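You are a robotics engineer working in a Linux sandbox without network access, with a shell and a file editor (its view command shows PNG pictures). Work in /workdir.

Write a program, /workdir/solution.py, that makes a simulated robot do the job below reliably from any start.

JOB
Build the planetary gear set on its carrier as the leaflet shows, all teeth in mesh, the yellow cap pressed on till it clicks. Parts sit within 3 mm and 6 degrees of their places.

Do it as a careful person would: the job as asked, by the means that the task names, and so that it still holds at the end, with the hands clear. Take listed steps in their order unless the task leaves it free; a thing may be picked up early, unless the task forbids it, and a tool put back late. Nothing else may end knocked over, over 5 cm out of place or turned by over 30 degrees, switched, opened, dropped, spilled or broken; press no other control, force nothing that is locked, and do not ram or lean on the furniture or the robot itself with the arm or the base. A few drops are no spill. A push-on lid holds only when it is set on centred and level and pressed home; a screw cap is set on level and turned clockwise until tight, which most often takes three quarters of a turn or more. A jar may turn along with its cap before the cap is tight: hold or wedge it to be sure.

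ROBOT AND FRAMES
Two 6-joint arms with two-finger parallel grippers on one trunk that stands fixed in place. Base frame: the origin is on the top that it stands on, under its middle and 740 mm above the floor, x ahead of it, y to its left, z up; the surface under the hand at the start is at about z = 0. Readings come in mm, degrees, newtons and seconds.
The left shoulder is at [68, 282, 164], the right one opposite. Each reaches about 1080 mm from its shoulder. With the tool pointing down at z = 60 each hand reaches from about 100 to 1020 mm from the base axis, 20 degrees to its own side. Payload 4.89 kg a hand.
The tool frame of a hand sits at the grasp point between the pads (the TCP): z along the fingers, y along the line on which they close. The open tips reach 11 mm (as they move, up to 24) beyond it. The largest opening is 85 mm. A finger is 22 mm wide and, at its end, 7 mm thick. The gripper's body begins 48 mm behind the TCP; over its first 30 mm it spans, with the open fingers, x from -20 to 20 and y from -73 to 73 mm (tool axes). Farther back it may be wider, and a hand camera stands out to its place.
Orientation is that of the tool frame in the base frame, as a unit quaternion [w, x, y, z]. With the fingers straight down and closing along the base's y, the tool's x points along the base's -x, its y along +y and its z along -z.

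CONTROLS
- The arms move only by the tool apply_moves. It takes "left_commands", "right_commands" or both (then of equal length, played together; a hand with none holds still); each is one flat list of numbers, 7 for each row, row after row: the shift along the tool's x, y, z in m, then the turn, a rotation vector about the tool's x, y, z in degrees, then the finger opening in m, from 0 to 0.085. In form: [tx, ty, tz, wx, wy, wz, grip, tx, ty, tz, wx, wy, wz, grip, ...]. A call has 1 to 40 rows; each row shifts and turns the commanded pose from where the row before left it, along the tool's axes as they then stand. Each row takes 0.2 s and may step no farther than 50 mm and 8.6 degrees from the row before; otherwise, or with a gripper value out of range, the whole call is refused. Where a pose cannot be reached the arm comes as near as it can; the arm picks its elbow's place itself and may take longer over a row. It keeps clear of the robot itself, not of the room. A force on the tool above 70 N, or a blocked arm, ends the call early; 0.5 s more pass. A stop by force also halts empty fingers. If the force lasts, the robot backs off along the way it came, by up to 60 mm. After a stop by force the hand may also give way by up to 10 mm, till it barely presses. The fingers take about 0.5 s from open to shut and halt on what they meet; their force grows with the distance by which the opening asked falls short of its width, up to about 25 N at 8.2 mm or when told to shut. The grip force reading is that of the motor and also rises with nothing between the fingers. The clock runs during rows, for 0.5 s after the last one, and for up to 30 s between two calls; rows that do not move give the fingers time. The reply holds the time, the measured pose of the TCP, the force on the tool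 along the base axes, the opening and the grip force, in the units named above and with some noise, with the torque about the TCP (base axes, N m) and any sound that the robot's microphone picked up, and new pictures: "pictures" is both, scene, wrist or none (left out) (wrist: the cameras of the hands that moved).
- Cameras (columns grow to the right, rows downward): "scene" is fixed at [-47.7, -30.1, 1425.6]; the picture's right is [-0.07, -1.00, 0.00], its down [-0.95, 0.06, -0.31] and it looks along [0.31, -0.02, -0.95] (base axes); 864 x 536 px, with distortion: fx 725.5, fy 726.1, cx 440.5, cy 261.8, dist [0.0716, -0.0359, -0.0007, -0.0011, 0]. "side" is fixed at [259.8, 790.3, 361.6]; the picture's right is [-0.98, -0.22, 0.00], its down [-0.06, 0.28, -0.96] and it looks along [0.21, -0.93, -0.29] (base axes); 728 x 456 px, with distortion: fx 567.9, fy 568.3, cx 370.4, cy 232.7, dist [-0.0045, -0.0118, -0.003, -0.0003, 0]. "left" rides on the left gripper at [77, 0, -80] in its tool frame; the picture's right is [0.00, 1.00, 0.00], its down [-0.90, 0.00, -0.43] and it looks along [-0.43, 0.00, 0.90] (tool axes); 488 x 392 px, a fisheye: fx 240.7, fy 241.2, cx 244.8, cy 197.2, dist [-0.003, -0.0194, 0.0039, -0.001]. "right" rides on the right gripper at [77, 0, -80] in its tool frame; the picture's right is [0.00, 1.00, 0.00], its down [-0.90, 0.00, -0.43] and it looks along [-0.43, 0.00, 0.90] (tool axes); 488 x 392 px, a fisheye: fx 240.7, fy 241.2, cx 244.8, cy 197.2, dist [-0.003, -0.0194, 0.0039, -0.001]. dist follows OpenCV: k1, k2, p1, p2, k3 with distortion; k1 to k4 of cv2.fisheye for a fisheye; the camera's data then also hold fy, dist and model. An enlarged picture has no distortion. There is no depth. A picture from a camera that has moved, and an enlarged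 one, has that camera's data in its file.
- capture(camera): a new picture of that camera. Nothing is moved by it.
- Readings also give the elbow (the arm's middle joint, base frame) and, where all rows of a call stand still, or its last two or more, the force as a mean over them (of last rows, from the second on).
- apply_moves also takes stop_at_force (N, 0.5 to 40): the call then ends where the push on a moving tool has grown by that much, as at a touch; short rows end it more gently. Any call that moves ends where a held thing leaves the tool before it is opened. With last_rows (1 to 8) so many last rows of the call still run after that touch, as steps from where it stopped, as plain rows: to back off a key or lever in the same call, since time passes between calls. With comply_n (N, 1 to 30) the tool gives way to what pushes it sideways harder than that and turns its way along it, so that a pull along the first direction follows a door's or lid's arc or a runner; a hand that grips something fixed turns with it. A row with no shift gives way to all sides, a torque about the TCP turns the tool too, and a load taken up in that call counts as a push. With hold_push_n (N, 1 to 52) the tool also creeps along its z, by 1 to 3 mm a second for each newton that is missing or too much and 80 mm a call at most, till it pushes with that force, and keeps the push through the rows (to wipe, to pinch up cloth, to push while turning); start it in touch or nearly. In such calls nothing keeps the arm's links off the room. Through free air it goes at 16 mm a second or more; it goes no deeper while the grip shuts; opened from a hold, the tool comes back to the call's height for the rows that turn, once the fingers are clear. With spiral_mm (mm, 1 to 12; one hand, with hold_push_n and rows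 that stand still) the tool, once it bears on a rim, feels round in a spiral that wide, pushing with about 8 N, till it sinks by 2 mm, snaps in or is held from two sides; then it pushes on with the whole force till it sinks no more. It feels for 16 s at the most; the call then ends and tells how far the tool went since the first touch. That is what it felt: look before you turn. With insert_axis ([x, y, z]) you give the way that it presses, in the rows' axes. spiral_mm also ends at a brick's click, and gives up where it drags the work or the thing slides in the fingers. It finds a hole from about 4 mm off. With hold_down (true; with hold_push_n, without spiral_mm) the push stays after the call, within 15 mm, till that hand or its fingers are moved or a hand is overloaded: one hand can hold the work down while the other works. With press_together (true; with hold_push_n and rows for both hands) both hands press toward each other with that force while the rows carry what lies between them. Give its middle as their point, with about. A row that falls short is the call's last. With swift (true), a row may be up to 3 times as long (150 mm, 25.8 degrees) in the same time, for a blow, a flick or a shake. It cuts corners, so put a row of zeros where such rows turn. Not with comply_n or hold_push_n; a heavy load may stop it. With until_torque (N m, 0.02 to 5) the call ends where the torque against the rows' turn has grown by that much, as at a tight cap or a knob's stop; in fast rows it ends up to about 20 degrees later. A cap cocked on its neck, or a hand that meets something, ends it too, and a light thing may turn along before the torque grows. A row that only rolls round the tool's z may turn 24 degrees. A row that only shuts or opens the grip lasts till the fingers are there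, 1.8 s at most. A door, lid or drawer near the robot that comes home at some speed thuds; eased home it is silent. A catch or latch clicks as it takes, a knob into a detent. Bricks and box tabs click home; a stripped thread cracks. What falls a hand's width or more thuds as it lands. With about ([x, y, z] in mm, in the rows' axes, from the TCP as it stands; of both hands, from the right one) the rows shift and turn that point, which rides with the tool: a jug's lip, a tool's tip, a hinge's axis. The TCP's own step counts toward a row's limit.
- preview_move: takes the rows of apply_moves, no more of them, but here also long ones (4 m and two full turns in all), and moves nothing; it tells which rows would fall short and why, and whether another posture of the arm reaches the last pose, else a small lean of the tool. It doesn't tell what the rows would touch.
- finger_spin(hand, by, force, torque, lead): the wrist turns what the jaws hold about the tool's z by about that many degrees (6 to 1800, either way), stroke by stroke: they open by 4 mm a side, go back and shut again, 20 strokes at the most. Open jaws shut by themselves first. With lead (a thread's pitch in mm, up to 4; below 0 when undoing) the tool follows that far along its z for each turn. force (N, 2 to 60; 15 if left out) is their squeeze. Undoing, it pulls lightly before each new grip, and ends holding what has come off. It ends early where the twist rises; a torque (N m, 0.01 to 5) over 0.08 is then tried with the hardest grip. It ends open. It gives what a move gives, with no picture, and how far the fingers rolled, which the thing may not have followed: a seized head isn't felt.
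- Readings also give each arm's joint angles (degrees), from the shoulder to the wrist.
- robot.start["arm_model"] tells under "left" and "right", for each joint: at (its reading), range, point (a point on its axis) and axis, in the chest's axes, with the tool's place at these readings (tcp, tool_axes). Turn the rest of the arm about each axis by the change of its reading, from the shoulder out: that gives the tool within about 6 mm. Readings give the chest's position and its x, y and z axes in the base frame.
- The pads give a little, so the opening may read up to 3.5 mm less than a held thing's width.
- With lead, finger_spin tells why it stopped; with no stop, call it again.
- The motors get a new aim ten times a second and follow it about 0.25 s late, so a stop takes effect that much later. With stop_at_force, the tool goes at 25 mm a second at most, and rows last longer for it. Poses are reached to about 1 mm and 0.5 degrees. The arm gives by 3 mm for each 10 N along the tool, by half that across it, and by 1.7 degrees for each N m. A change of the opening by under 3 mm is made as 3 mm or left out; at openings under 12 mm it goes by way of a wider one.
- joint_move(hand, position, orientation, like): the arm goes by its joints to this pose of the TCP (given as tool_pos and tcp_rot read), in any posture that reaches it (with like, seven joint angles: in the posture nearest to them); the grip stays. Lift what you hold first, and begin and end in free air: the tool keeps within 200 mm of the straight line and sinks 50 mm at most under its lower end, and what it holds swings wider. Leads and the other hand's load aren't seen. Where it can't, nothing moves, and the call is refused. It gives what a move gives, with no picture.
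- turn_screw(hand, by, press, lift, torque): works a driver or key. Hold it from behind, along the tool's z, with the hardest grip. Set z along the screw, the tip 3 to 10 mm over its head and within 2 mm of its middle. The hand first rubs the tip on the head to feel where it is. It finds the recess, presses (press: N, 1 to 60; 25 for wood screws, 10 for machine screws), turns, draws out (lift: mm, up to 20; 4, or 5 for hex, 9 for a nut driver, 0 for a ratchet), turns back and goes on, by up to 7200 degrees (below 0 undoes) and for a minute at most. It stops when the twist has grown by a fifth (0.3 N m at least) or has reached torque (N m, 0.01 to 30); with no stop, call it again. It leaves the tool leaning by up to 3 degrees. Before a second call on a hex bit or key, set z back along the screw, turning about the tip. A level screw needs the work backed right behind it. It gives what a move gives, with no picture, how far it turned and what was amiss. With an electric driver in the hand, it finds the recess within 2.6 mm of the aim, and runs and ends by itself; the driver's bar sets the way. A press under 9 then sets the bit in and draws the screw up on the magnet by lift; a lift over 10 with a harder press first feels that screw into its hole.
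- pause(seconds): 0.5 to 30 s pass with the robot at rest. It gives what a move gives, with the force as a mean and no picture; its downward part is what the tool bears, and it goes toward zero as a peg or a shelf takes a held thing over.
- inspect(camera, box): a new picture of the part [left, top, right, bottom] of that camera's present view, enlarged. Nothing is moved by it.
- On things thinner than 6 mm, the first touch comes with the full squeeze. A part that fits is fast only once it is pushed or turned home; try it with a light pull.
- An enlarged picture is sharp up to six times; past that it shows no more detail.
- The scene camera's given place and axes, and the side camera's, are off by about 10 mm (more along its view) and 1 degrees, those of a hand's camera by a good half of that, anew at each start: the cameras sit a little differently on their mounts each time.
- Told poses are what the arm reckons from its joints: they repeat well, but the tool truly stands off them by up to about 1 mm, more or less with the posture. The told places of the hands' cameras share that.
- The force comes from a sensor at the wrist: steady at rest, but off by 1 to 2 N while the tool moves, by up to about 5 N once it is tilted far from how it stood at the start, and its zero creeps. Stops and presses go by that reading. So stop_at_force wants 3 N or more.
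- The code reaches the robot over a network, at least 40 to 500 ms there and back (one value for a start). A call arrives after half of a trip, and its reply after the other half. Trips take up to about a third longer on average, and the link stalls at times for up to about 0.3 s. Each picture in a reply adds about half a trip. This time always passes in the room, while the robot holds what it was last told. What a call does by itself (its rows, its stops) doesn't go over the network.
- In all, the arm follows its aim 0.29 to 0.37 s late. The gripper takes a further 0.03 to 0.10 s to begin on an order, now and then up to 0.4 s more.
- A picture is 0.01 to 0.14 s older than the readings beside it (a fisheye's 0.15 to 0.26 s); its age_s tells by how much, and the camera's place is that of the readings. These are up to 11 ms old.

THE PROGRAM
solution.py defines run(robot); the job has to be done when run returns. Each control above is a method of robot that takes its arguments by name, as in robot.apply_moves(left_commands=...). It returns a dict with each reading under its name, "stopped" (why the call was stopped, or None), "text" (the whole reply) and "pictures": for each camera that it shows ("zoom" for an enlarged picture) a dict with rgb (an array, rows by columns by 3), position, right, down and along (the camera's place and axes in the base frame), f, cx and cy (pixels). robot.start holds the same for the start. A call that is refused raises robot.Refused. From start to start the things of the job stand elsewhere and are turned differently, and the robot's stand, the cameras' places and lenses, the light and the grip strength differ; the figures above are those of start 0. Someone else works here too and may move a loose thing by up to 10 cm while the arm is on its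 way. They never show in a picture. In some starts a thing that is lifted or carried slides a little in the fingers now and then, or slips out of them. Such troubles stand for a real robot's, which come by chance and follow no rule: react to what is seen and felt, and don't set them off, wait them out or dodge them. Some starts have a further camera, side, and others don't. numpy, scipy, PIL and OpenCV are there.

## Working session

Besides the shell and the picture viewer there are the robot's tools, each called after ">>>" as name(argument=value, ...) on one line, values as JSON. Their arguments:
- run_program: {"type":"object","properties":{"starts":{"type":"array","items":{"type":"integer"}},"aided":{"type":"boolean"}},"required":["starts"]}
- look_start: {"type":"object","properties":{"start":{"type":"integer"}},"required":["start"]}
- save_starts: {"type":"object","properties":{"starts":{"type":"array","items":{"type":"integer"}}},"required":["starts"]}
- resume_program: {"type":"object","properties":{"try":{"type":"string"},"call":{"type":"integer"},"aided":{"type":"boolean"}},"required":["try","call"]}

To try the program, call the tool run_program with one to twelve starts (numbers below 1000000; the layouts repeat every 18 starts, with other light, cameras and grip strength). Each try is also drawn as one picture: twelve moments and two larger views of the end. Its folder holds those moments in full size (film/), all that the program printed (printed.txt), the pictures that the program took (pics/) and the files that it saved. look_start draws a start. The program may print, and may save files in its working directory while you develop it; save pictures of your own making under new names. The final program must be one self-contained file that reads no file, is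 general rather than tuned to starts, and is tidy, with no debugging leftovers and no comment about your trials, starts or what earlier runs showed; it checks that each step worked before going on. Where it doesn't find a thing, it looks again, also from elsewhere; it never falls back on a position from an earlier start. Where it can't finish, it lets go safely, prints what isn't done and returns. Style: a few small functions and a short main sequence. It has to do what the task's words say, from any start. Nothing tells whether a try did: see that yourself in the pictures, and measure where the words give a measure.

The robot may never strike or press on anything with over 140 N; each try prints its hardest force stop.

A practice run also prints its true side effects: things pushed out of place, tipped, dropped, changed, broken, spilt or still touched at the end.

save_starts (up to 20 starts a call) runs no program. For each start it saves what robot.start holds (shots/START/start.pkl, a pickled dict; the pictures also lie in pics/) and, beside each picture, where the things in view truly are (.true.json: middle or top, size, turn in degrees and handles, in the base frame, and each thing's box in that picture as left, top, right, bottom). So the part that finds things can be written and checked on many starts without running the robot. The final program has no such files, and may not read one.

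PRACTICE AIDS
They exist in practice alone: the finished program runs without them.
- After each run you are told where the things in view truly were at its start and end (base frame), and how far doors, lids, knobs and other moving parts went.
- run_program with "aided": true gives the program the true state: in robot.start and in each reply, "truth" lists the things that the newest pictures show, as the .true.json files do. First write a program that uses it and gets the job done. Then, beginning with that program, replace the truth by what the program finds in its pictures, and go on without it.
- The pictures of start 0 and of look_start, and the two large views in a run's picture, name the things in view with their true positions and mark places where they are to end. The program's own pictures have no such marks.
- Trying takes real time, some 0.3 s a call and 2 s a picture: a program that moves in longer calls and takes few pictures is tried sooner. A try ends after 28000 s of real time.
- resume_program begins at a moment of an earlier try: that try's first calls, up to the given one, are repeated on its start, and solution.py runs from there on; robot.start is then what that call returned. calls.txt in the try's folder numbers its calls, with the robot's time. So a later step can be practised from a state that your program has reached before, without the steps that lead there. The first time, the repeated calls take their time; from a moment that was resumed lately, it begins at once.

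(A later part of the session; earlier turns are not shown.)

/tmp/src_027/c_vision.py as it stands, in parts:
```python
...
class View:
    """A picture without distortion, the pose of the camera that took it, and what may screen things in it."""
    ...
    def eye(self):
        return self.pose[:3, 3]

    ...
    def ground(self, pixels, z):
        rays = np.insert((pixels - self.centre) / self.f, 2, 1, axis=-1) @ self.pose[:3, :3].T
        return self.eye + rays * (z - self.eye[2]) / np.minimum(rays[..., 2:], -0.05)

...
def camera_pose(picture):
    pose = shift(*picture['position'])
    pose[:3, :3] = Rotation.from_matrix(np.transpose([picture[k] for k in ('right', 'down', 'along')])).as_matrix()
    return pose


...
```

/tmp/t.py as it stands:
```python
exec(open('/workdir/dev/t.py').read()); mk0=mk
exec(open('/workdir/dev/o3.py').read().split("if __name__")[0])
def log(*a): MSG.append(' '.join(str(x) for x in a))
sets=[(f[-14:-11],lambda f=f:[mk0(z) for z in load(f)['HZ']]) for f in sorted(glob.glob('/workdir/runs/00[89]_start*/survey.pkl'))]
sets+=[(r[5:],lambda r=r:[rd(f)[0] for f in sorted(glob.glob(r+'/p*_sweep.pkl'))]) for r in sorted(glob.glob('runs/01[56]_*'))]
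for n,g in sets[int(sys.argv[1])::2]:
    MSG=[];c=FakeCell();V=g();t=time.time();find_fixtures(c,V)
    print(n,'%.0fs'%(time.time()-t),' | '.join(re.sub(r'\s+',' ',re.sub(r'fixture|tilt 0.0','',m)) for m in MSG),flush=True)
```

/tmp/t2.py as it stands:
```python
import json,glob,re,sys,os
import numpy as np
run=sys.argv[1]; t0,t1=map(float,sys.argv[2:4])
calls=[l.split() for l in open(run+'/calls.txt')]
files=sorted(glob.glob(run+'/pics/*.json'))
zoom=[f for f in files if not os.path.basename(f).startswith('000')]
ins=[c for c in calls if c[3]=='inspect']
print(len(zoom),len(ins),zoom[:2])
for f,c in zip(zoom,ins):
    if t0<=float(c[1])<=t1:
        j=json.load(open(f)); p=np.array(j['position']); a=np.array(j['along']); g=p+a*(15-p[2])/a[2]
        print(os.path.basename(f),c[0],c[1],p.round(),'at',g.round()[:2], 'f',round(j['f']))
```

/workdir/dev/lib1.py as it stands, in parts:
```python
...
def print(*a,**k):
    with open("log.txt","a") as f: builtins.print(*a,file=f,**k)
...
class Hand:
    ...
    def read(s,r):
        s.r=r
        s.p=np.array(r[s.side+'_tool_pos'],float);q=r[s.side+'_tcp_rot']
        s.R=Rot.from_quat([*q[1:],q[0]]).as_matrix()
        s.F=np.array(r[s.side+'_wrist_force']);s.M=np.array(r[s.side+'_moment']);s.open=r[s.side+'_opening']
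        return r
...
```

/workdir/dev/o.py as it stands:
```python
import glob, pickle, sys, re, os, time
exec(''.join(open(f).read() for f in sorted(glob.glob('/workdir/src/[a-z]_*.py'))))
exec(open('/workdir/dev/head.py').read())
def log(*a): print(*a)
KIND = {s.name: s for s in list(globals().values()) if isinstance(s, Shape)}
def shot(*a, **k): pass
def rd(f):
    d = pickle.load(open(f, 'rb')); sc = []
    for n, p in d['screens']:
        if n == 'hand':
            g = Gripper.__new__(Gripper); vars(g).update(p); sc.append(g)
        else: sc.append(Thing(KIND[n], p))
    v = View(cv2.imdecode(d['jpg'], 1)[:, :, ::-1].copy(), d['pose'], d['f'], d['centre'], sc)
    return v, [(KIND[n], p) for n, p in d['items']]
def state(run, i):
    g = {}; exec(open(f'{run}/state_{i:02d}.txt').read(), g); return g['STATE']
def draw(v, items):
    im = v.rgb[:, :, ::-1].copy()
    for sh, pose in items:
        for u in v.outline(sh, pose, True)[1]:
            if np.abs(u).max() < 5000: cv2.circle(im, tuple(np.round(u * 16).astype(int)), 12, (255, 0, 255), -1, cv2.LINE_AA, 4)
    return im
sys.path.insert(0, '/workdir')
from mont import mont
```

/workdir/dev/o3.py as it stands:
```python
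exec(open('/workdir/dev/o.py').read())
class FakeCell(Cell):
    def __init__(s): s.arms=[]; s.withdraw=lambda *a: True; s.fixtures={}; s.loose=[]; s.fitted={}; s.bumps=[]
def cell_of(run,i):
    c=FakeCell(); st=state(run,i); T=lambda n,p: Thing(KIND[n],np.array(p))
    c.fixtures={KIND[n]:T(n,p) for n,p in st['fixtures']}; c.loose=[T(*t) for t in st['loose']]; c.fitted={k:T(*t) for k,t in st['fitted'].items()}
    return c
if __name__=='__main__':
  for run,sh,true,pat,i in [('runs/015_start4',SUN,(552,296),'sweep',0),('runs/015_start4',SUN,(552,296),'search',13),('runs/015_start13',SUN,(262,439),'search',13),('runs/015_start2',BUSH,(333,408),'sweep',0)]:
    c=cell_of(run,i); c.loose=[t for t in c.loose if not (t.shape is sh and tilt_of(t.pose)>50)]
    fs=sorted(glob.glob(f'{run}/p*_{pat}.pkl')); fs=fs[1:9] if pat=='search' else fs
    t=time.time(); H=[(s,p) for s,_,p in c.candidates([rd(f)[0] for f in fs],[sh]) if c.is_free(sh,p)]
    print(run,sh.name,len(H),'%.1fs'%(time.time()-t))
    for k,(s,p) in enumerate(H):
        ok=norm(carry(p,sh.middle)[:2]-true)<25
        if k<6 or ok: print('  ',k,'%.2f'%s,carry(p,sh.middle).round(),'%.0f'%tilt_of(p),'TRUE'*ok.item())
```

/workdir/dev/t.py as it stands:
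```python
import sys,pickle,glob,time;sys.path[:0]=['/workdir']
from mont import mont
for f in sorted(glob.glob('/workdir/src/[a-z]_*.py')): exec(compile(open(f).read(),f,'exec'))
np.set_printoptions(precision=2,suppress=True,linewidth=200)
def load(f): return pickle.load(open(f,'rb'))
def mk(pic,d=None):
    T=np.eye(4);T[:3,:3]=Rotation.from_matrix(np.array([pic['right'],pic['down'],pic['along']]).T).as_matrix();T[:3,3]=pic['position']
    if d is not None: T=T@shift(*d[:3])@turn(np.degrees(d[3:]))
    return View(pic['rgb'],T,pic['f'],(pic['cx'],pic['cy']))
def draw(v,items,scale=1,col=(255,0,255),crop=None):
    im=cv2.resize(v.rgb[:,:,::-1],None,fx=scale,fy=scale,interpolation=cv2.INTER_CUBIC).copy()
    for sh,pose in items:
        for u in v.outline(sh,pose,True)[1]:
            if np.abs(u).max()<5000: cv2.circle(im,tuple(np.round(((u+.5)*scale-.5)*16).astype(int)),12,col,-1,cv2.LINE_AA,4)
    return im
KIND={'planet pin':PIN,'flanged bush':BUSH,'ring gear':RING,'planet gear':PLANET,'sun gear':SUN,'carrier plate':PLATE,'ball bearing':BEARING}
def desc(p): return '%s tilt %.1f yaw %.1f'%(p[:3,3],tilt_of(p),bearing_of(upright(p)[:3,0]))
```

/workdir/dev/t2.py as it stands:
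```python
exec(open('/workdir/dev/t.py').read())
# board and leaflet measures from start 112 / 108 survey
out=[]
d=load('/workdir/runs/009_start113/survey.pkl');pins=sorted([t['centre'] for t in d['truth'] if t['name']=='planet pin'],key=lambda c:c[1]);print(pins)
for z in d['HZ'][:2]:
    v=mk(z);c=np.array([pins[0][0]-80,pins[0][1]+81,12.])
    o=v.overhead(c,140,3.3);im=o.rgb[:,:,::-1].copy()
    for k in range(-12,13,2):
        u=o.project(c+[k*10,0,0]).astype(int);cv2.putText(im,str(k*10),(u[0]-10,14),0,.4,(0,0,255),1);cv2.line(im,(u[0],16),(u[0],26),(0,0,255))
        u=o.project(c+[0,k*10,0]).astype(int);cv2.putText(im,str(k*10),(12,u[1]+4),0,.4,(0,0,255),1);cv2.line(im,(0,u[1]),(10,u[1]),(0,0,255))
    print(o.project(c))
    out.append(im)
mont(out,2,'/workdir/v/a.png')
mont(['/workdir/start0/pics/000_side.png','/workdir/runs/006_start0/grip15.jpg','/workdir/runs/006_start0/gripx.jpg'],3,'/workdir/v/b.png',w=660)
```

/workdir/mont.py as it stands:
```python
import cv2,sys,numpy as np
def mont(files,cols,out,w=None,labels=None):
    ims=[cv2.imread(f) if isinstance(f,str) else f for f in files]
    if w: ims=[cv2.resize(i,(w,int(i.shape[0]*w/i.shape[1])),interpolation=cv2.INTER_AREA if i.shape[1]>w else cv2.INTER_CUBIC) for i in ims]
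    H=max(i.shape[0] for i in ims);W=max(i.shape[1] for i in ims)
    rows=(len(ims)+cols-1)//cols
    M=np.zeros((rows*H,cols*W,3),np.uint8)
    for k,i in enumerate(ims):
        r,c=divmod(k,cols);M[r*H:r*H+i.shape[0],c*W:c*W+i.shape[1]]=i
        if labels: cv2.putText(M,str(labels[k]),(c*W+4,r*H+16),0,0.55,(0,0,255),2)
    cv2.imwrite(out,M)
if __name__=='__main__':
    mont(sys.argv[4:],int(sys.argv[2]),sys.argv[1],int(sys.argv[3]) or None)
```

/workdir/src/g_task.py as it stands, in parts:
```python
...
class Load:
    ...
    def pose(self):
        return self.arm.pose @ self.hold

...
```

```bash
cd /workdir && sed -i "s|^files=sorted(\(.*\))$|files=sorted(\1,key=lambda f:int(os.path.basename(f).split('_')[0]))|" /tmp/t2.py && python3 /tmp/t2.py runs/027_start205 360 520;  python3 /tmp/t2.py runs/027_start205 1330 2060 | awk '$NF>450 || NR%100==0'
```

```text
256 256 ['runs/027_start205/pics/005_zoom.json', 'runs/027_start205/pics/008_zoom.json']
193_zoom.json 167 365.6 [255.   8. 250.] at [315. -86.] f 991
195_zoom.json 169 369.6 [376.   4. 250.] at [307. -85.] f 595
199_zoom.json 173 376.2 [361. 300. 220.] at [455. 270.] f 790
202_zoom.json 176 378.6 [302. 321. 196.] at [383. 293.] f 906
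211_zoom.json 184 390.3 [300. -21. 182.] at [335. -92.] f 612
214_zoom.json 187 394.2 [301. -21. 159.] at [330. -82.] f 612
221_zoom.json 193 406.7 [301. -28. 249.] at [ 351. -129.] f 982
223_zoom.json 195 410.6 [266. -66. 249.] at [375. -41.] f 591
228_zoom.json 200 420.8 [ 187. -127.  198.] at [216. -45.] f 744
231_zoom.json 203 423.2 [ 160. -186.  175.] at [ 192. -117.] f 858
241_zoom.json 212 436.1 [ 330. -114.  198.] at [380. -43.] f 551
248_zoom.json 219 448.1 [ 332. -107.  250.] at [397. -17.] f 974
251_zoom.json 221 452.0 [266. -31. 250.] at [374. -63.] f 585
256_zoom.json 226 461.1 [321. 152. 210.] at [380.  80.] f 757
259_zoom.json 229 463.4 [272. 192. 191.] at [335. 135.] f 891
267_zoom.json 237 473.5 [292.  56. 203.] at [339. -21.] f 594
275_zoom.json 244 485.3 [297.  50. 250.] at [354. -47.] f 982
277_zoom.json 246 489.2 [266. -66. 250.] at [375. -39.] f 595
281_zoom.json 250 494.1 [213. 255. 194.] at [241. 244.] f 753
284_zoom.json 253 497.1 [140. 296. 192.] at [185. 262.] f 901
293_zoom.json 261 508.4 [272.   8. 220.] at [294. -54.] f 639
300_zoom.json 268 520.0 [269.  15. 251.] at [307. -91.] f 990
766_zoom.json 716 1337.4 [ 358. -121.  212.] at [424. -56.] f 512
769_zoom.json 719 1339.6 [308. -72. 212.] at [375.  -7.] f 457
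773_zoom.json 723 1379.6 [163.  86. 212.] at [189.  -5.] f 526
776_zoom.json 726 1381.8 [229. 106. 212.] at [257.  16.] f 464
779_zoom.json 729 1396.9 [182.  46. 211.] at [211. -44.] f 519
782_zoom.json 732 1399.1 [249.  68. 212.] at [277. -22.] f 465
787_zoom.json 736 1419.9 [ 362. -432.  210.] at [ 455. -435.] f 508
793_zoom.json 742 1437.3 [ 282. -406.  211.] at [ 374. -401.] f 514
796_zoom.json 745 1439.5 [ 278. -336.  211.] at [ 370. -331.] f 454
799_zoom.json 748 1447.9 [ 369. -410.  211.] at [ 462. -408.] f 514
802_zoom.json 751 1450.1 [ 367. -340.  211.] at [ 460. -337.] f 453
807_zoom.json 756 1474.1 [207. -19. 217.] at [213. -37.] f 720
810_zoom.json 759 1477.0 [186.  36. 194.] at [192.  22.] f 704
819_zoom.json 767 1491.8 [514. 255. 160.] at [524. 262.] f 493
827_zoom.json 775 1506.9 [516. 277. 227.] at [612. 245.] f 720
829_zoom.json 777 1513.5 [375.   7. 249.] at [310. -85.] f 593
851_zoom.json 798 1579.8 [482. 286. 211.] at [570. 258.] f 527
854_zoom.json 801 1582.0 [503. 353. 212.] at [591. 325.] f 467
860_zoom.json 807 1607.5 [374.   8. 249.] at [307. -84.] f 591
882_zoom.json 828 1674.4 [482. 286. 212.] at [571. 257.] f 524
885_zoom.json 831 1676.6 [504. 353. 211.] at [593. 324.] f 464
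891_zoom.json 837 1702.2 [374.   8. 248.] at [307. -85.] f 591
913_zoom.json 858 1769.0 [482. 286. 211.] at [571. 257.] f 526
916_zoom.json 861 1771.3 [503. 352. 212.] at [592. 324.] f 469
922_zoom.json 867 1796.6 [374.   7. 250.] at [308. -86.] f 595
944_zoom.json 888 1862.9 [482. 286. 211.] at [570. 258.] f 522
947_zoom.json 891 1865.1 [503. 353. 211.] at [591. 324.] f 467
953_zoom.json 897 1890.5 [375.   7. 249.] at [309. -86.] f 591
974_zoom.json 918 1956.0 [481. 286. 211.] at [571. 258.] f 522
978_zoom.json 921 1958.2 [502. 352. 211.] at [592. 325.] f 463
984_zoom.json 927 1983.0 [539. 443. 204.] at [547. 315.] f 1015
987_zoom.json 930 1985.7 [527. 391. 168.] at [532. 287.] f 770
996_zoom.json 939 2000.8 [402. 167.  68.] at [678. 377.] f 558
1004_zoom.json 947 2016.9 [492. 251. 244.] at [593. 209.] f 720
1007_zoom.json 950 2019.4 [431. 269. 209.] at [518. 239.] f 776
1016_zoom.json 959 2033.7 [303.  22. 200.] at [337. -61.] f 541
1019_zoom.json 962 2039.5 [304.  22. 180.] at [334. -52.] f 541
1022_zoom.json 965 2046.7 [305.  22. 180.] at [334. -51.] f 541
```

```bash
cd /workdir && p=runs/027_start205/pics; python3 mont.py v/b.png 4 380 $p/{228,231,241,251,810,819,827,851,854,984,987,996}_zoom.png; sed -n '196,213p;756,800p' runs/027_start205/calls.txt | awk '{printf "%s:%s:%s ", $1,$2,substr($4,1,4)}'
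```

```text
196:416.1:appl 197:416.2:prev 198:416.4:prev 199:420.7:appl 200:420.8:insp 201:421.2:prev 202:423.1:appl 203:423.2:insp 204:423.6:prev 205:425.7:appl 206:427.5:appl 207:429.8:appl 208:431.6:appl 209:432.9:appl 210:433.0:prev 211:435.9:appl 212:436.1:insp 213:438.1:appl 756:1474.1:insp 757:1474.9:prev 758:1476.9:appl 759:1477.0:insp 760:1477.7:prev 761:1479.2:appl 762:1481.8:appl 763:1483.5:appl 764:1484.8:appl 765:1484.9:prev 766:1491.7:appl 767:1491.8:insp 768:1497.3:appl 769:1498.8:appl 770:1500.0:appl 771:1501.6:appl 772:1502.1:prev 773:1502.2:prev 774:1506.8:appl 775:1506.9:insp 776:1513.4:appl 777:1513.5:insp 778:1521.3:appl 779:1521.3:insp 780:1524.9:appl 781:1525.0:insp 782:1528.5:appl 783:1528.6:insp 784:1532.6:appl 785:1532.7:insp 786:1535.7:appl 787:1537.4:appl 788:1537.5:insp 789:1541.0:appl 790:1541.1:insp 791:1544.6:appl 792:1544.8:insp 793:1548.7:appl 794:1548.8:insp 795:1576.4:appl 796:1576.5:prev 797:1579.7:appl 798:1579.8:insp 799:1580.0:prev 800:1581.9:appl 
```

View /workdir/v/b.png

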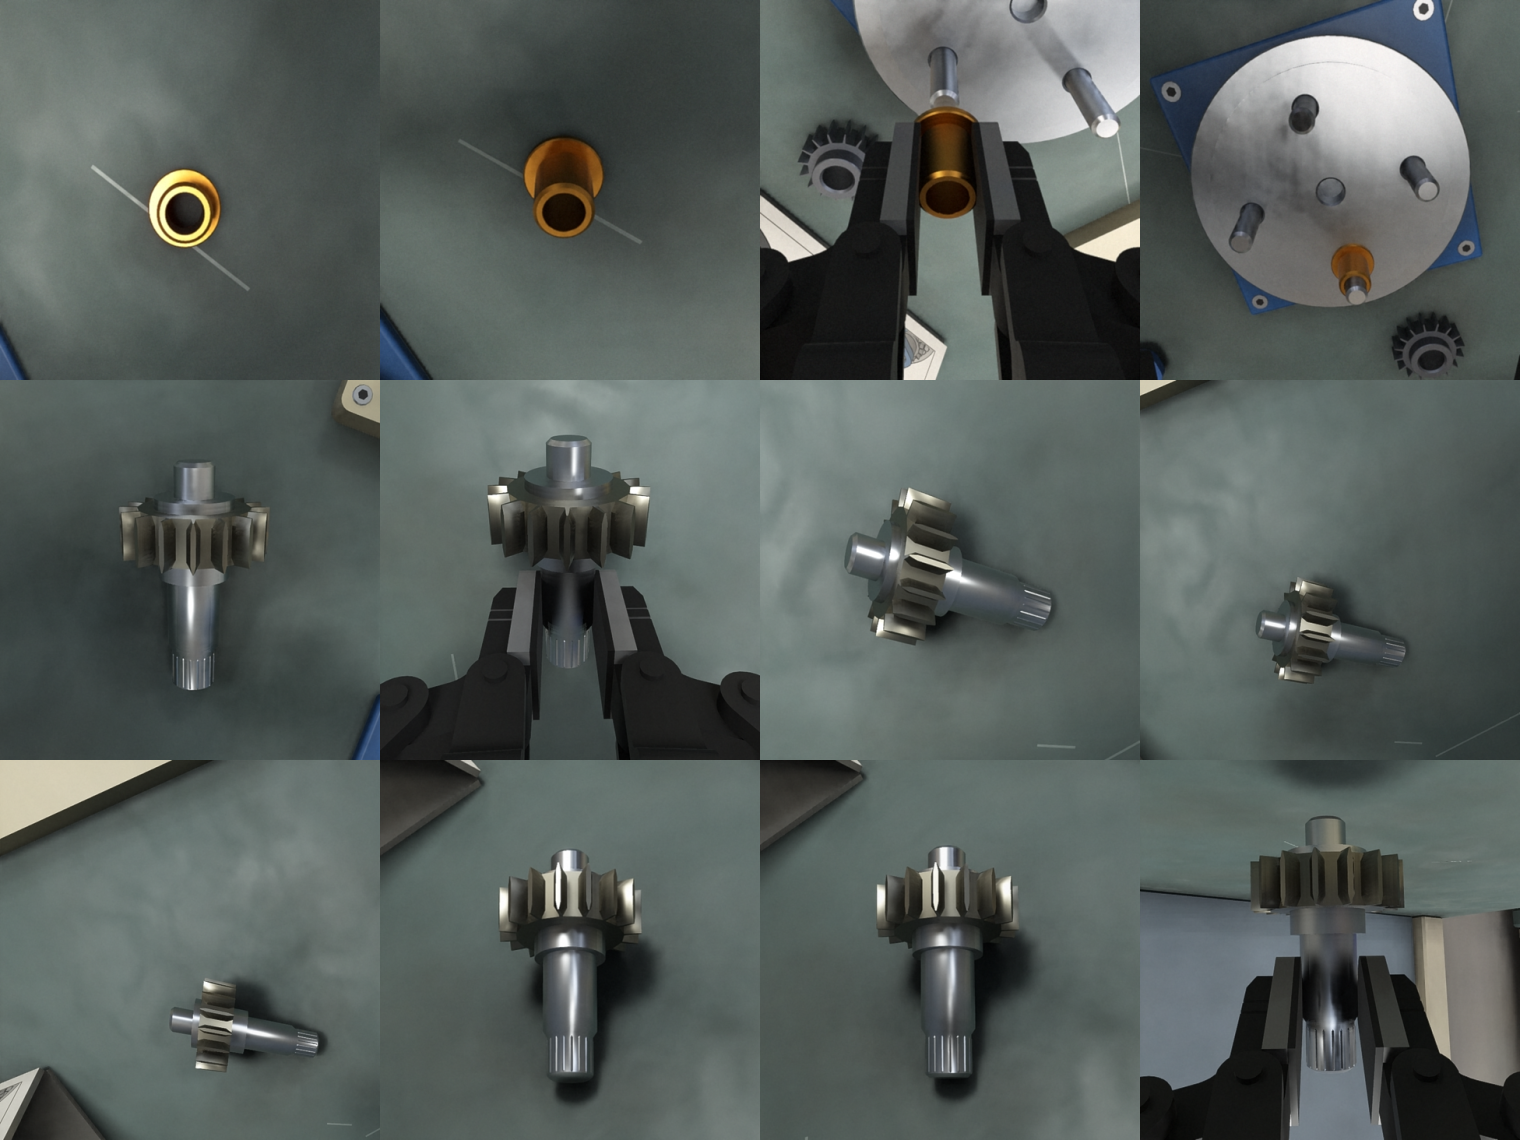

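```bash
cd /workdir && python3 /tmp/t2.py runs/027_start205 0 1335 | awk '$NF>450 || $3<70' | awk '$3<75 || ($3>130 && $3<200) || $3>620' | sed 's/_zoom.json//' | paste - - | column -t -s$'\t' | cut -c1-150; grep -n 'adopt' runs/028_start205/log.txt
```

```text
33:adopt cap 0.96 [399.71 351.22   0.  ] tilt 0.0 yaw 0.0
34:adopt bearing 0.95 [277.65 312.52  12.  ] tilt 0.0 yaw 0.0
35:adopt carrier plate 0.94 [ 418.77 -240.68   10.  ] tilt 0.0 yaw 0.0
36:adopt bush 0.88 [179.58 266.04   0.  ] tilt 0.0 yaw 0.0
37:adopt bush 0.85 [330.83 139.94  12.  ] tilt 0.0 yaw 0.0
38:adopt ring gear 0.84 [ 340.05 -455.96    0.  ] tilt 0.0 yaw 5.0
39:adopt bush 0.86 [160.17 311.11   0.  ] tilt 0.0 yaw 0.0
40:adopt planet gear 0.64 [129.66  18.08   0.  ] tilt 0.0 yaw 16.0
41:adopt planet gear 0.60 [458.63 -22.63   0.  ] tilt 0.0 yaw 20.0
42:adopt planet gear 0.59 [ 311.58 -258.72    0.  ] tilt 0.0 yaw 16.0
43:adopt planet gear 0.53 [ 110.63 -299.75    0.  ] tilt 0.0 yaw 12.0
44:adopt sun gear 0.55 [205.75 -16.76   0.  ] tilt 0.0 yaw 0.0bash: column: command not found
```

```bash
cd /workdir && python3 /tmp/t2.py runs/027_start205 0 1335 | awk '$3<150 || ($3>620 && $NF>450)' | sed 's/_zoom.json//;s/  */ /g;s/\.\([] ]\)/\1/g' | paste - - - | cut -c1-190
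```

```text
005 4 6.3 [407 437 420] at [600 444] f 403	008 7 9.9 [410 166 420] at [564 54] f 403	012 10 13.5 [132 170 420] at [185 -16] f 403
015 13 17.5 [225 365 422] at [297 340] f 402	020 17 22.4 [ 408 -437 419] at [ 598 -446] f 403	024 20 26.1 [ 408 -167 420] at [564 -54] f 403
027 23 29.6 [ 132 -171 421] at [185 15] f 403	031 26 33.7 [ 226 -364 423] at [ 296 -342] f 405	034 28 67.4 [301 -88 257] at [369 5] f 488
036 30 71.7 [319 -38 238] at [373 -65] f 431	039 32 75.2 [232 -16 212] at [386 -33] f 430	041 34 79.3 [348 -23 228] at [355 -13] f 410
044 36 83.0 [392 -95 224] at [328 4] f 431	046 38 86.5 [ 398 -113 244] at [286 4] f 485	047 39 111.7 [ 398 -113 244] at [286 4] f 651
052 42 124.0 [307 -4 259] at [ 364 -105] f 488	055 44 128.3 [346 -41 240] at [298 -81] f 433	057 46 131.8 [400 30 214] at [ 322 -106] f 431
060 48 135.7 [347 -73 229] at [353 -85] f 410	062 50 139.4 [264 -85 226] at [380 -68] f 430	065 52 142.9 [244 -84 244] at [398 -28] f 485
372 336 625.0 [ 327 -113 209] at [381 -40] f 623	379 343 638.7 [ 331 -107 250] at [398 -17] f 965	381 345 642.7 [267 -30 250] at [374 -63] f 584
386 350 653.4 [127 34 205] at [136 -57] f 806	389 353 655.9 [111 94 184] at [129 16] f 914	398 361 666.1 [297 58 208] at [340 -24] f 635
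405 368 679.8 [300 52 250] at [353 -48] f 982	407 370 684.0 [264 -63 250] at [375 -41] f 595	413 375 693.7 [ 299 -267 205] at [ 372 -215] f 783
416 378 696.2 [ 245 -300 186] at [ 314 -257] f 906	424 386 706.4 [ 241 -108 209] at [304 -40] f 624	431 393 720.2 [ 246 -101 250] at [323 -20] f 954
433 395 724.1 [ 365 -113 250] at [313 -14] f 585	492 452 773.5 [ 150 -172 150] at [ 133 -227] f 780	494 454 779.2 [ 365 -113 249] at [313 -15] f 585
518 477 844.7 [ 118 -277 212] at [ 132 -244] f 634	521 480 847.1 [ 54 -250 212] at [ 68 -218] f 577	579 537 902.0 [ 175 -181 151] at [ 148 -232] f 773
582 540 905.4 [ 140 -236 180] at [ 112 -299] f 872	591 548 919.5 [ 307 -319 68] at [ 302 -193] f 568	599 556 938.8 [ 328 -334 155] at [303 6] f 779
601 558 942.4 [ 365 -113 250] at [313 -14] f 585	624 580 1006.9 [166 67 212] at [191 -23] f 653	627 583 1009.1 [233 87 211] at [259 -2] f 587
631 586 1020.5 [184 86 211] at [216 -2] f 645	634 589 1022.7 [249 109 211] at [282 22] f 583	638 593 1040.3 [ 305 -208 211] at [ 375 -147] f 633
641 596 1042.5 [ 258 -155 211] at [329 -94] f 559	645 600 1062.3 [ 329 -332 158] at [306 9] f 783	648 603 1066.3 [ 317 -362 90] at [ 305 -179] f 872
657 611 1082.7 [511 276 162] at [569 261] f 572	667 621 1103.8 [515 277 205] at [598 243] f 798	670 624 1106.3 [456 296 184] at [532 271] f 922
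684 637 1131.3 [ 364 -113 251] at [313 -14] f 585	707 659 1196.1 [435 108 212] at [506 48] f 650	710 662 1198.4 [391 55 212] at [462 -5] f 584
714 666 1211.2 [441 109 205] at [513 53] f 799	717 669 1213.6 [388 143 184] at [454 97] f 913	725 677 1224.2 [286 -29 208] at [ 342 -102] f 635
728 680 1230.7 [286 -30 166] at [331 -87] f 635	734 686 1243.6 [291 -34 249] at [ 358 -123] f 975	736 688 1247.5 [374 7 249] at [308 -85] f 591
742 693 1260.8 [200 -30 245] at [238 73] f 711	745 696 1272.9 [375 7 248] at [308 -85] f 588	
```

```bash
cd /workdir && cat > /tmp/t3.py <<'E'
exec(open('/workdir/dev/o.py').read())
import json
def pic(run,n):
    j=json.load(open(f'{run}/pics/{n:03d}_zoom.json')); rgb=cv2.imread(f'{run}/pics/{n:03d}_zoom.png')[:,:,::-1].copy()
    return View(rgb,camera_pose(j),j['f'],(j['cx'],j['cy']))
if __name__=='__main__':
  j=json.load(open('/workdir/runs/027_start205/pics/000_right.json')); print(j)
  cam=np.eye(4); cam[:3,3]=(77,0,-80); cam[:3,:3]=np.array([[0,1,0],[-.9,0,-.43],[-.43,0,.9]]).T; cam[:3,:3]=Rotation.from_matrix(cam[:3,:3]).as_matrix()
  for n in (228,231,241,386,389,492,742,807,810,819,827,984,987):
    v=pic('/workdir/runs/027_start205',n); tool=v.pose@inv(cam)
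    print(n,'centre z=12',v.ground(np.array(v.rgb.shape[1::-1])/2,12)[:2],'z=35',v.ground(np.array(v.rgb.shape[1::-1])/2,35)[:2],'tool',tool[:3,3],'z',tool[:3,2],'x',tool[:3,0])
E
python3 /tmp/t3.py; p=runs/027_start205/pics; python3 mont.py v/b.png 3 480 $p/{012,027,223,742,624,277}_zoom.png
```

```text
{'position': [480.5, -54.9, 375.8], 'right': [0.0015, 1.0, -0.0002], 'down': [0.9033, -0.0012, 0.429], 'along': [0.429, -0.0009, -0.9033], 'f': 240.7, 'cx': 244.8, 'cy': 197.2, 'fy': 241.2, 'dist': [-0.003, -0.0194, 0.0039, -0.001], 'model': 'fisheye', 'age_s': 0.174}
228 centre z=12 [ 186.1 -123.9] z=35 [ 186.24 -124.31] tool [213.29 -54.91 117.95] z [-0. -0. -1.] x [-0.34 -0.94  0.  ]
231 centre z=12 [ 188.48 -116.05] z=35 [ 184.39 -125.87] tool [ 191.66 -115.97   94.9 ] z [ 0. -0. -1.] x [-0.42 -0.91  0.  ]
241 centre z=12 [418.69  24.23] z=35 [407.68   7.22] tool [373.88 -51.03 117.85] z [-0. -0. -1.] x [-0.58 -0.81  0.  ]
386 centre z=12 [129.06  28.84] z=35 [128.82  29.45] tool [134.89 -42.72 125.22] z [-0. -0. -1.] x [-0.1   0.99 -0.  ]
389 centre z=12 [129.29  23.03] z=35 [126.89  32.56] tool [128.33  19.22 103.99] z [-0. -0. -1.] x [-0.22  0.97  0.  ]
492 centre z=12 [ 101.64 -313.2 ] z=35 [ 109.72 -289.8 ] tool [ 148.2  -180.67   39.8 ] z [-0.23 -0.71 -0.66] x [-0.21 -0.63  0.75]
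742 centre z=12 [198.2  -28.82] z=35 [198.37 -28.98] tool [226.66  41.79 164.86] z [-0. -0. -1.] x [-0.35 -0.94  0.  ]
807 centre z=12 [182.94  50.34] z=35 [185.67  42.56] tool [222.43 -61.09 115.27] z [-0.12  0.32 -0.94] x [-0.32  0.88  0.34]
810 centre z=12 [186.05  42.99] z=35 [186.09  42.12] tool [202.11  -4.99  92.05] z [-0.12  0.33 -0.94] x [-0.33  0.88  0.35]
819 centre z=12 [528.69 278.91] z=35 [526.42 275.13] tool [538.59 290.61  57.46] z [-0.15 -0.33 -0.93] x [-0.47 -0.81  0.36]
827 centre z=12 [517.35 276.97] z=35 [517.24 276.96] tool [589.33 253.23 146.38] z [-0. -0. -1.] x [-0.95  0.3   0.  ]
984 centre z=12 [518.53 259.06] z=35 [520.93 281.12] tool [561.01 409.31 100.93] z [-0.2  -0.81 -0.55] x [-0.5  -0.4   0.77]
987 centre z=12 [518.83 263.48] z=35 [519.97 282.22] tool [548.61 356.51  65.14] z [-0.2  -0.81 -0.55] x [-0.5  -0.4   0.77]
```

View /workdir/v/b.png

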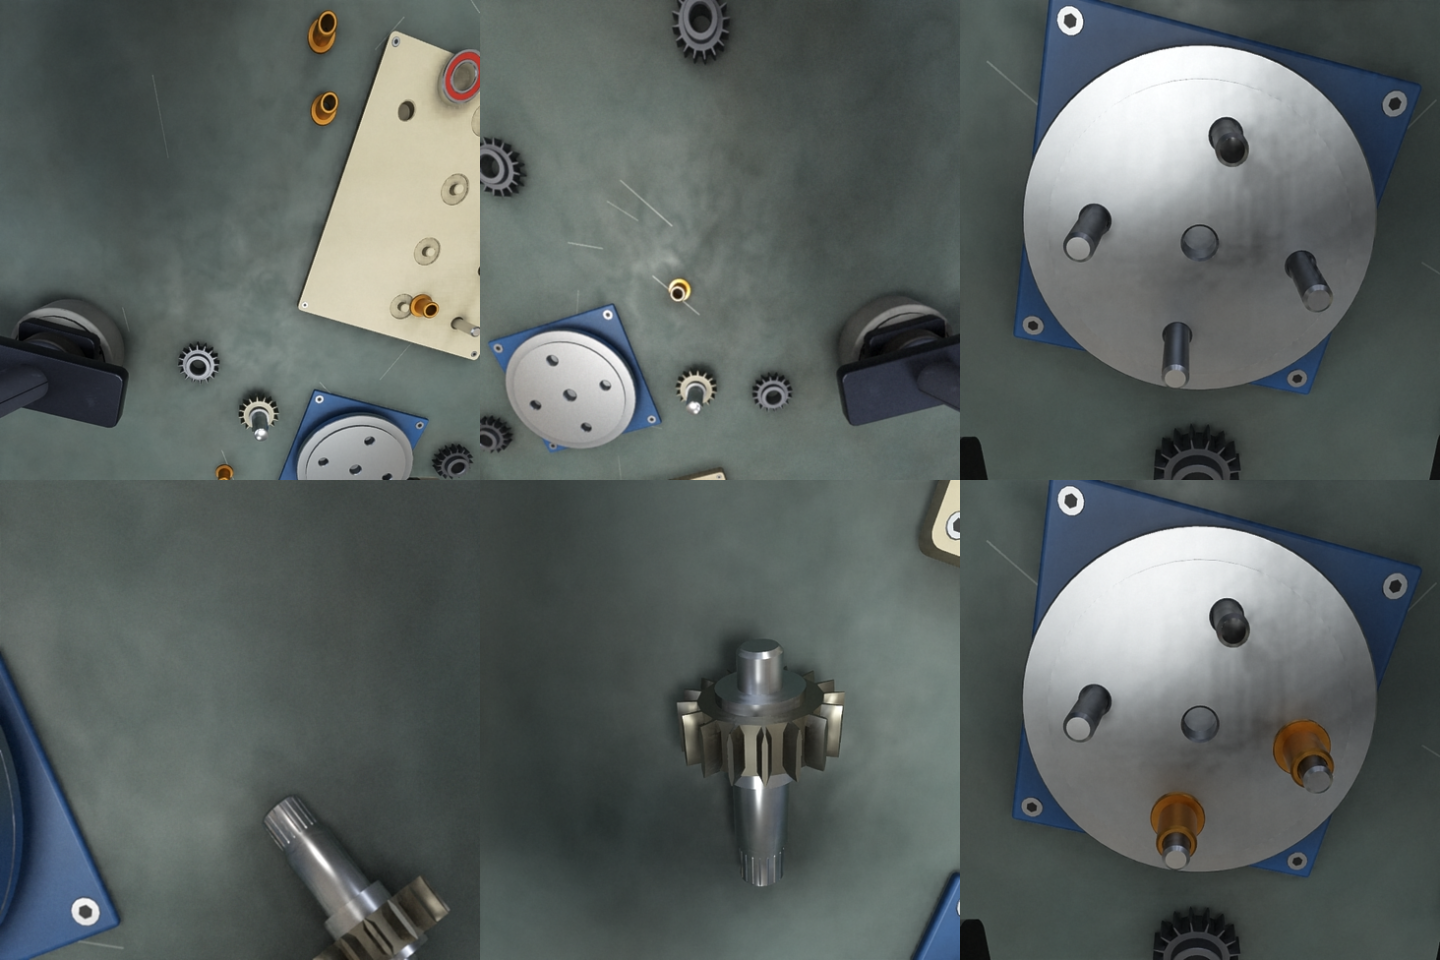

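```bash
cd /workdir && cat > solution.py <<'E'
def run(robot):
    r = robot.capture(camera='scene')
    print(r['left_tool_pos'] if 'left_tool_pos' in r else robot.start.get('left_tool_pos'), robot.start.get('right_tool_pos'))
    print([(t['name'], t['centre'], t['tilt']) for t in r.get('truth', []) if 'sun' in t['name']])
E
sed -n '166,252p' runs/027_start205/calls.txt | awk '{printf "%s:%s:%s ", $1,$2,substr($4,1,1)}'
```

```text
166:365.5:a 167:365.6:i 168:369.4:a 169:369.6:i 170:370.0:p 171:370.1:p 172:376.1:a 173:376.2:i 174:376.5:p 175:378.5:a 176:378.6:i 177:378.9:p 178:380.5:a 179:382.8:a 180:384.5:a 181:385.9:a 182:386.0:p 183:390.2:a 184:390.3:i 185:392.9:a 186:394.1:a 187:394.2:i 188:400.0:a 189:402.2:a 190:403.3:a 191:404.8:a 192:406.6:a 193:406.7:i 194:410.5:a 195:410.6:i 196:416.1:a 197:416.2:p 198:416.4:p 199:420.7:a 200:420.8:i 201:421.2:p 202:423.1:a 203:423.2:i 204:423.6:p 205:425.7:a 206:427.5:a 207:429.8:a 208:431.6:a 209:432.9:a 210:433.0:p 211:435.9:a 212:436.1:i 213:438.1:a 214:441.2:a 215:443.4:a 216:444.5:a 217:446.0:a 218:448.0:a 219:448.1:i 220:451.9:a 221:452.0:i 222:456.8:a 223:456.9:p 224:457.0:p 225:461.0:a 226:461.1:i 227:461.4:p 228:463.3:a 229:463.4:i 230:463.8:p 231:465.3:a 232:467.4:a 233:469.2:a 234:470.5:a 235:470.6:p 236:473.4:a 237:473.5:i 238:475.5:a 239:478.6:a 240:480.8:a 241:481.9:a 242:483.4:a 243:485.2:a 244:485.3:i 245:489.1:a 246:489.2:i 247:490.2:p 248:490.3:p 249:494.0:a 250:494.1:i 251:494.9:p 252:497.0:a 
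```

>>> resume_program(try="027_start205", call=209, aided=true)

```text
start 205: the program ran to its end; ended at 433 s after 1 calls; force stops 0; side effects: pg bush3 is still touched; picture: runs/029_start205/film.png
truly, at the start (base frame, mm): planet pin middle [377.0, 296.0, 26.0], turned -90.0 degrees; flanged bush middle [332.0, 140.0, 24.0], turned 43.0 degrees; planet gear middle [460.0, -22.0, 11.0], turned -114.0 degrees; planet pin middle [377.0, 242.0, 26.0], turned -90.0 degrees; flanged bush middle [162.0, 312.0, 12.0], turned -73.0 degrees; planet gear middle [130.0, 19.0, 11.0], turned -5.0 degrees; planet pin middle [377.0, 188.0, 26.0], turned -90.0 degrees; flanged bush middle [181.0, 267.0, 12.0], turned -120.0 degrees; planet gear middle [113.0, -299.0, 11.0], turned 170.0 degrees; planet pin middle [377.0, 134.0, 26.0], turned -90.0 degrees; flanged bush middle [194.0, -115.0, 12.0], turned -125.0 degrees; planet gear middle [313.0, -259.0, 11.0], turned 60.0 degrees; ring gear middle [341.0, -455.0, 11.0], turned 174.0 degrees; sun gear middle [207.0, -15.0, 36.0], turned -91.0 degrees; carrier plate middle [420.0, -240.0, 13.0], turned -90.0 degrees; ball bearing middle [279.0, 313.0, 17.0], turned -144.0 degrees
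truly, at the end (base frame, mm): planet pin middle [335.0, -90.0, 46.0], turned -136.0 degrees; flanged bush middle [332.0, 140.0, 24.0], turned 43.0 degrees; planet gear middle [460.0, -22.0, 11.0], turned -114.0 degrees; planet pin middle [295.0, -50.0, 46.0], turned -119.0 degrees; flanged bush middle [162.0, 312.0, 12.0], turned -73.0 degrees; planet gear middle [130.0, 19.0, 11.0], turned -5.0 degrees; planet pin middle [335.0, -10.0, 46.0], turned -92.0 degrees; flanged bush middle [181.0, 267.0, 12.0], turned -120.0 degrees; planet gear middle [113.0, -299.0, 11.0], turned 170.0 degrees; planet pin middle [375.0, -50.0, 46.0], turned -105.0 degrees; flanged bush middle [193.0, -115.0, 32.0], turned -125.0 degrees; planet gear middle [313.0, -259.0, 11.0], turned 60.0 degrees; ring gear middle [341.0, -455.0, 11.0], turned 174.0 degrees; sun gear middle [189.0, 36.0, 18.0], turned 159.0 degrees; carrier plate middle [420.0, -240.0, 13.0], turned -90.0 degrees; ball bearing middle [279.0, 313.0, 17.0], turned -144.0 degrees
[460.4, 420.6, 338.7] [193.2, -114.9, 48.7]
[('sun gear', [189.0, 36.0, 18.0], 109)]
```

>>> resume_program(try="027_start205", call=200, aided=true)

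```text
start 205: the program ran to its end; ended at 421 s after 1 calls; force stops 0; side effects: none; picture: runs/030_start205/film.png
truly, at the start (base frame, mm): planet pin middle [377.0, 296.0, 26.0], turned -90.0 degrees; flanged bush middle [332.0, 140.0, 24.0], turned 43.0 degrees; planet gear middle [460.0, -22.0, 11.0], turned -114.0 degrees; planet pin middle [377.0, 242.0, 26.0], turned -90.0 degrees; flanged bush middle [162.0, 312.0, 12.0], turned -73.0 degrees; planet gear middle [130.0, 19.0, 11.0], turned -5.0 degrees; planet pin middle [377.0, 188.0, 26.0], turned -90.0 degrees; flanged bush middle [181.0, 267.0, 12.0], turned -120.0 degrees; planet gear middle [113.0, -299.0, 11.0], turned 170.0 degrees; planet pin middle [377.0, 134.0, 26.0], turned -90.0 degrees; flanged bush middle [194.0, -115.0, 12.0], turned -125.0 degrees; planet gear middle [313.0, -259.0, 11.0], turned 60.0 degrees; ring gear middle [341.0, -455.0, 11.0], turned 174.0 degrees; sun gear middle [207.0, -15.0, 36.0], turned -91.0 degrees; carrier plate middle [420.0, -240.0, 13.0], turned -90.0 degrees; ball bearing middle [279.0, 313.0, 17.0], turned -144.0 degrees
truly, at the end (base frame, mm): planet pin middle [335.0, -90.0, 46.0], turned -136.0 degrees; flanged bush middle [332.0, 140.0, 24.0], turned 43.0 degrees; planet gear middle [460.0, -22.0, 11.0], turned -114.0 degrees; planet pin middle [295.0, -50.0, 46.0], turned -119.0 degrees; flanged bush middle [162.0, 312.0, 12.0], turned -73.0 degrees; planet gear middle [130.0, 19.0, 11.0], turned -5.0 degrees; planet pin middle [335.0, -10.0, 46.0], turned -92.0 degrees; flanged bush middle [181.0, 267.0, 12.0], turned -120.0 degrees; planet gear middle [113.0, -299.0, 11.0], turned 170.0 degrees;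 planet pin middle [375.0, -50.0, 46.0], turned -105.0 degrees; flanged bush middle [194.0, -115.0, 12.0], turned -125.0 degrees; planet gear middle [313.0, -259.0, 11.0], turned 60.0 degrees; ring gear middle [341.0, -455.0, 11.0], turned 174.0 degrees; sun gear middle [189.0, 36.0, 18.0], turned 159.0 degrees; carrier plate middle [420.0, -240.0, 13.0], turned -90.0 degrees; ball bearing middle [279.0, 313.0, 17.0], turned -144.0 degrees
[460.5, 420.2, 338.9] [214.0, -54.6, 117.8]
[('sun gear', [189.0, 36.0, 18.0], 109)]
```

>>> resume_program(try="027_start205", call=198, aided=true)

```text
start 205: the program ran to its end; ended at 417 s after 1 calls; force stops 0; side effects: none; picture: runs/031_start205/film.png
truly, at the start (base frame, mm): planet pin middle [377.0, 296.0, 26.0], turned -90.0 degrees; flanged bush middle [332.0, 140.0, 24.0], turned 43.0 degrees; planet gear middle [460.0, -22.0, 11.0], turned -114.0 degrees; planet pin middle [377.0, 242.0, 26.0], turned -90.0 degrees; flanged bush middle [162.0, 312.0, 12.0], turned -73.0 degrees; planet gear middle [130.0, 19.0, 11.0], turned -5.0 degrees; planet pin middle [377.0, 188.0, 26.0], turned -90.0 degrees; flanged bush middle [181.0, 267.0, 12.0], turned -120.0 degrees; planet gear middle [113.0, -299.0, 11.0], turned 170.0 degrees; planet pin middle [377.0, 134.0, 26.0], turned -90.0 degrees; flanged bush middle [194.0, -115.0, 12.0], turned -125.0 degrees; planet gear middle [313.0, -259.0, 11.0], turned 60.0 degrees; ring gear middle [341.0, -455.0, 11.0], turned 174.0 degrees; sun gear middle [207.0, -15.0, 36.0], turned -91.0 degrees; carrier plate middle [420.0, -240.0, 13.0], turned -90.0 degrees; ball bearing middle [279.0, 313.0, 17.0], turned -144.0 degrees
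truly, at the end (base frame, mm): planet pin middle [335.0, -90.0, 46.0], turned -136.0 degrees; flanged bush middle [332.0, 140.0, 24.0], turned 43.0 degrees; planet gear middle [460.0, -22.0, 11.0], turned -114.0 degrees; planet pin middle [295.0, -50.0, 46.0], turned -119.0 degrees; flanged bush middle [162.0, 312.0, 12.0], turned -73.0 degrees; planet gear middle [130.0, 19.0, 11.0], turned -5.0 degrees; planet pin middle [335.0, -10.0, 46.0], turned -92.0 degrees; flanged bush middle [181.0, 267.0, 12.0], turned -120.0 degrees; planet gear middle [113.0, -299.0, 11.0], turned 170.0 degrees; planet pin middle [375.0, -50.0, 46.0], turned -105.0 degrees; flanged bush middle [194.0, -115.0, 12.0], turned -125.0 degrees; planet gear middle [313.0, -259.0, 11.0], turned 60.0 degrees; ring gear middle [341.0, -455.0, 11.0], turned 174.0 degrees; sun gear middle [207.0, -15.0, 36.0], turned -91.0 degrees; carrier plate middle [420.0, -240.0, 13.0], turned -90.0 degrees; ball bearing middle [279.0, 313.0, 17.0], turned -144.0 degrees
[460.4, 420.4, 338.7] [459.5, -419.9, 340.0]
[('sun gear', [207.0, -15.0, 36.0], 0)]
```

```bash
cd /workdir && sed -n '795,808p;826,838p;916,932p' runs/027_start205/calls.txt | awk '{printf "%s:%s:%s ", $1,$2,substr($4,1,1)}'; echo; cat dev/o9.py
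```

```text
795:1576.4:a 796:1576.5:p 797:1579.7:a 798:1579.8:i 799:1580.0:p 800:1581.9:a 801:1582.0:i 802:1592.7:p 803:1592.8:p 804:1597.4:a 805:1600.4:a 806:1607.3:a 807:1607.5:i 808:1615.2:a 826:1671.2:p 827:1674.3:a 828:1674.4:i 829:1674.6:p 830:1676.5:a 831:1676.6:i 832:1687.5:p 833:1687.6:p 834:1692.2:a 835:1695.1:a 836:1702.1:a 837:1702.2:i 838:1710.0:a 916:1952.8:p 917:1955.9:a 918:1956.0:i 919:1956.2:p 920:1958.2:a 921:1958.2:i 922:1969.3:p 923:1969.4:p 924:1974.0:a 925:1977.0:a 926:1982.9:a 927:1983.0:i 928:1983.6:p 929:1985.6:a 930:1985.7:i 931:1986.3:p 932:1987.9:a 
exec(open('/workdir/dev/o3.py').read().split("if __name__")[0])
class R:
    start=pickle.load(open('/workdir/shots/0/start.pkl','rb'))
def full(run,i):
    c=cell_of(run,i); c.arms=[Arm(R,s) for s in ('left','right')]; c.decoys=[]
    for a,d in zip(c.arms,state(run,i)['arms']): a.carrier=np.array(d['carrier']); a.reaches=lambda *p:True
    c.clutter=WALL + c.fixtures[LEAFLET].pose[0, 3] * X
    return c
def chainx(c,part,i):
    for k in range(4):
        t=time.time()
        try: (arm,w,tool),T=plan(c,part,i)
        except Trouble as e: print('   ',e,'%.1fs'%(time.time()-t)); return
        hold=inv(tool)@part.pose
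        print('   ',desc(part.pose),'|',arm.side,w,desc(tool@DOWN),'lean %.0f'%(180-tilt_of(hold)),'low %.1f'%Gripper(tool,w).lowest(),carry(inv(hold),Z*tip_length(w)).round(1),'staged'*(T is not None),'%.1fs'%(time.time()-t))
        if T is None: return
        part.pose=next(releases(arm,hold,w,T,c.obstacles(part)))[1]@hold
if __name__=='__main__':
    c=full('runs/017_start4',13); part=[t for t in c.loose if t.shape is SUN][0]; chainx(c,part,13)
    for sh,i,tilts in ((RING,8,[0]),(PIN,0,[90]),(BUSH,4,[99,180]),(PLANET,9,[90,180]),(SUN,13,[109]),(BEARING,15,[90]),(CAP,16,[90,180])):
        for tl in tilts:
            for yaw in (0,180):
                c=full('runs/015_start9',i); part=[t for t in c.loose if t.shape is sh][0]
                p=turn(Z,yaw)@turn(Y,tl); part.pose=shift(*c.free_spot(np.array([560,-100,0])))@shift(z=-carry(p,sh.skin)[:,2].min())@p
                print(sh.name,tl,yaw); chainx(c,part,i)
```

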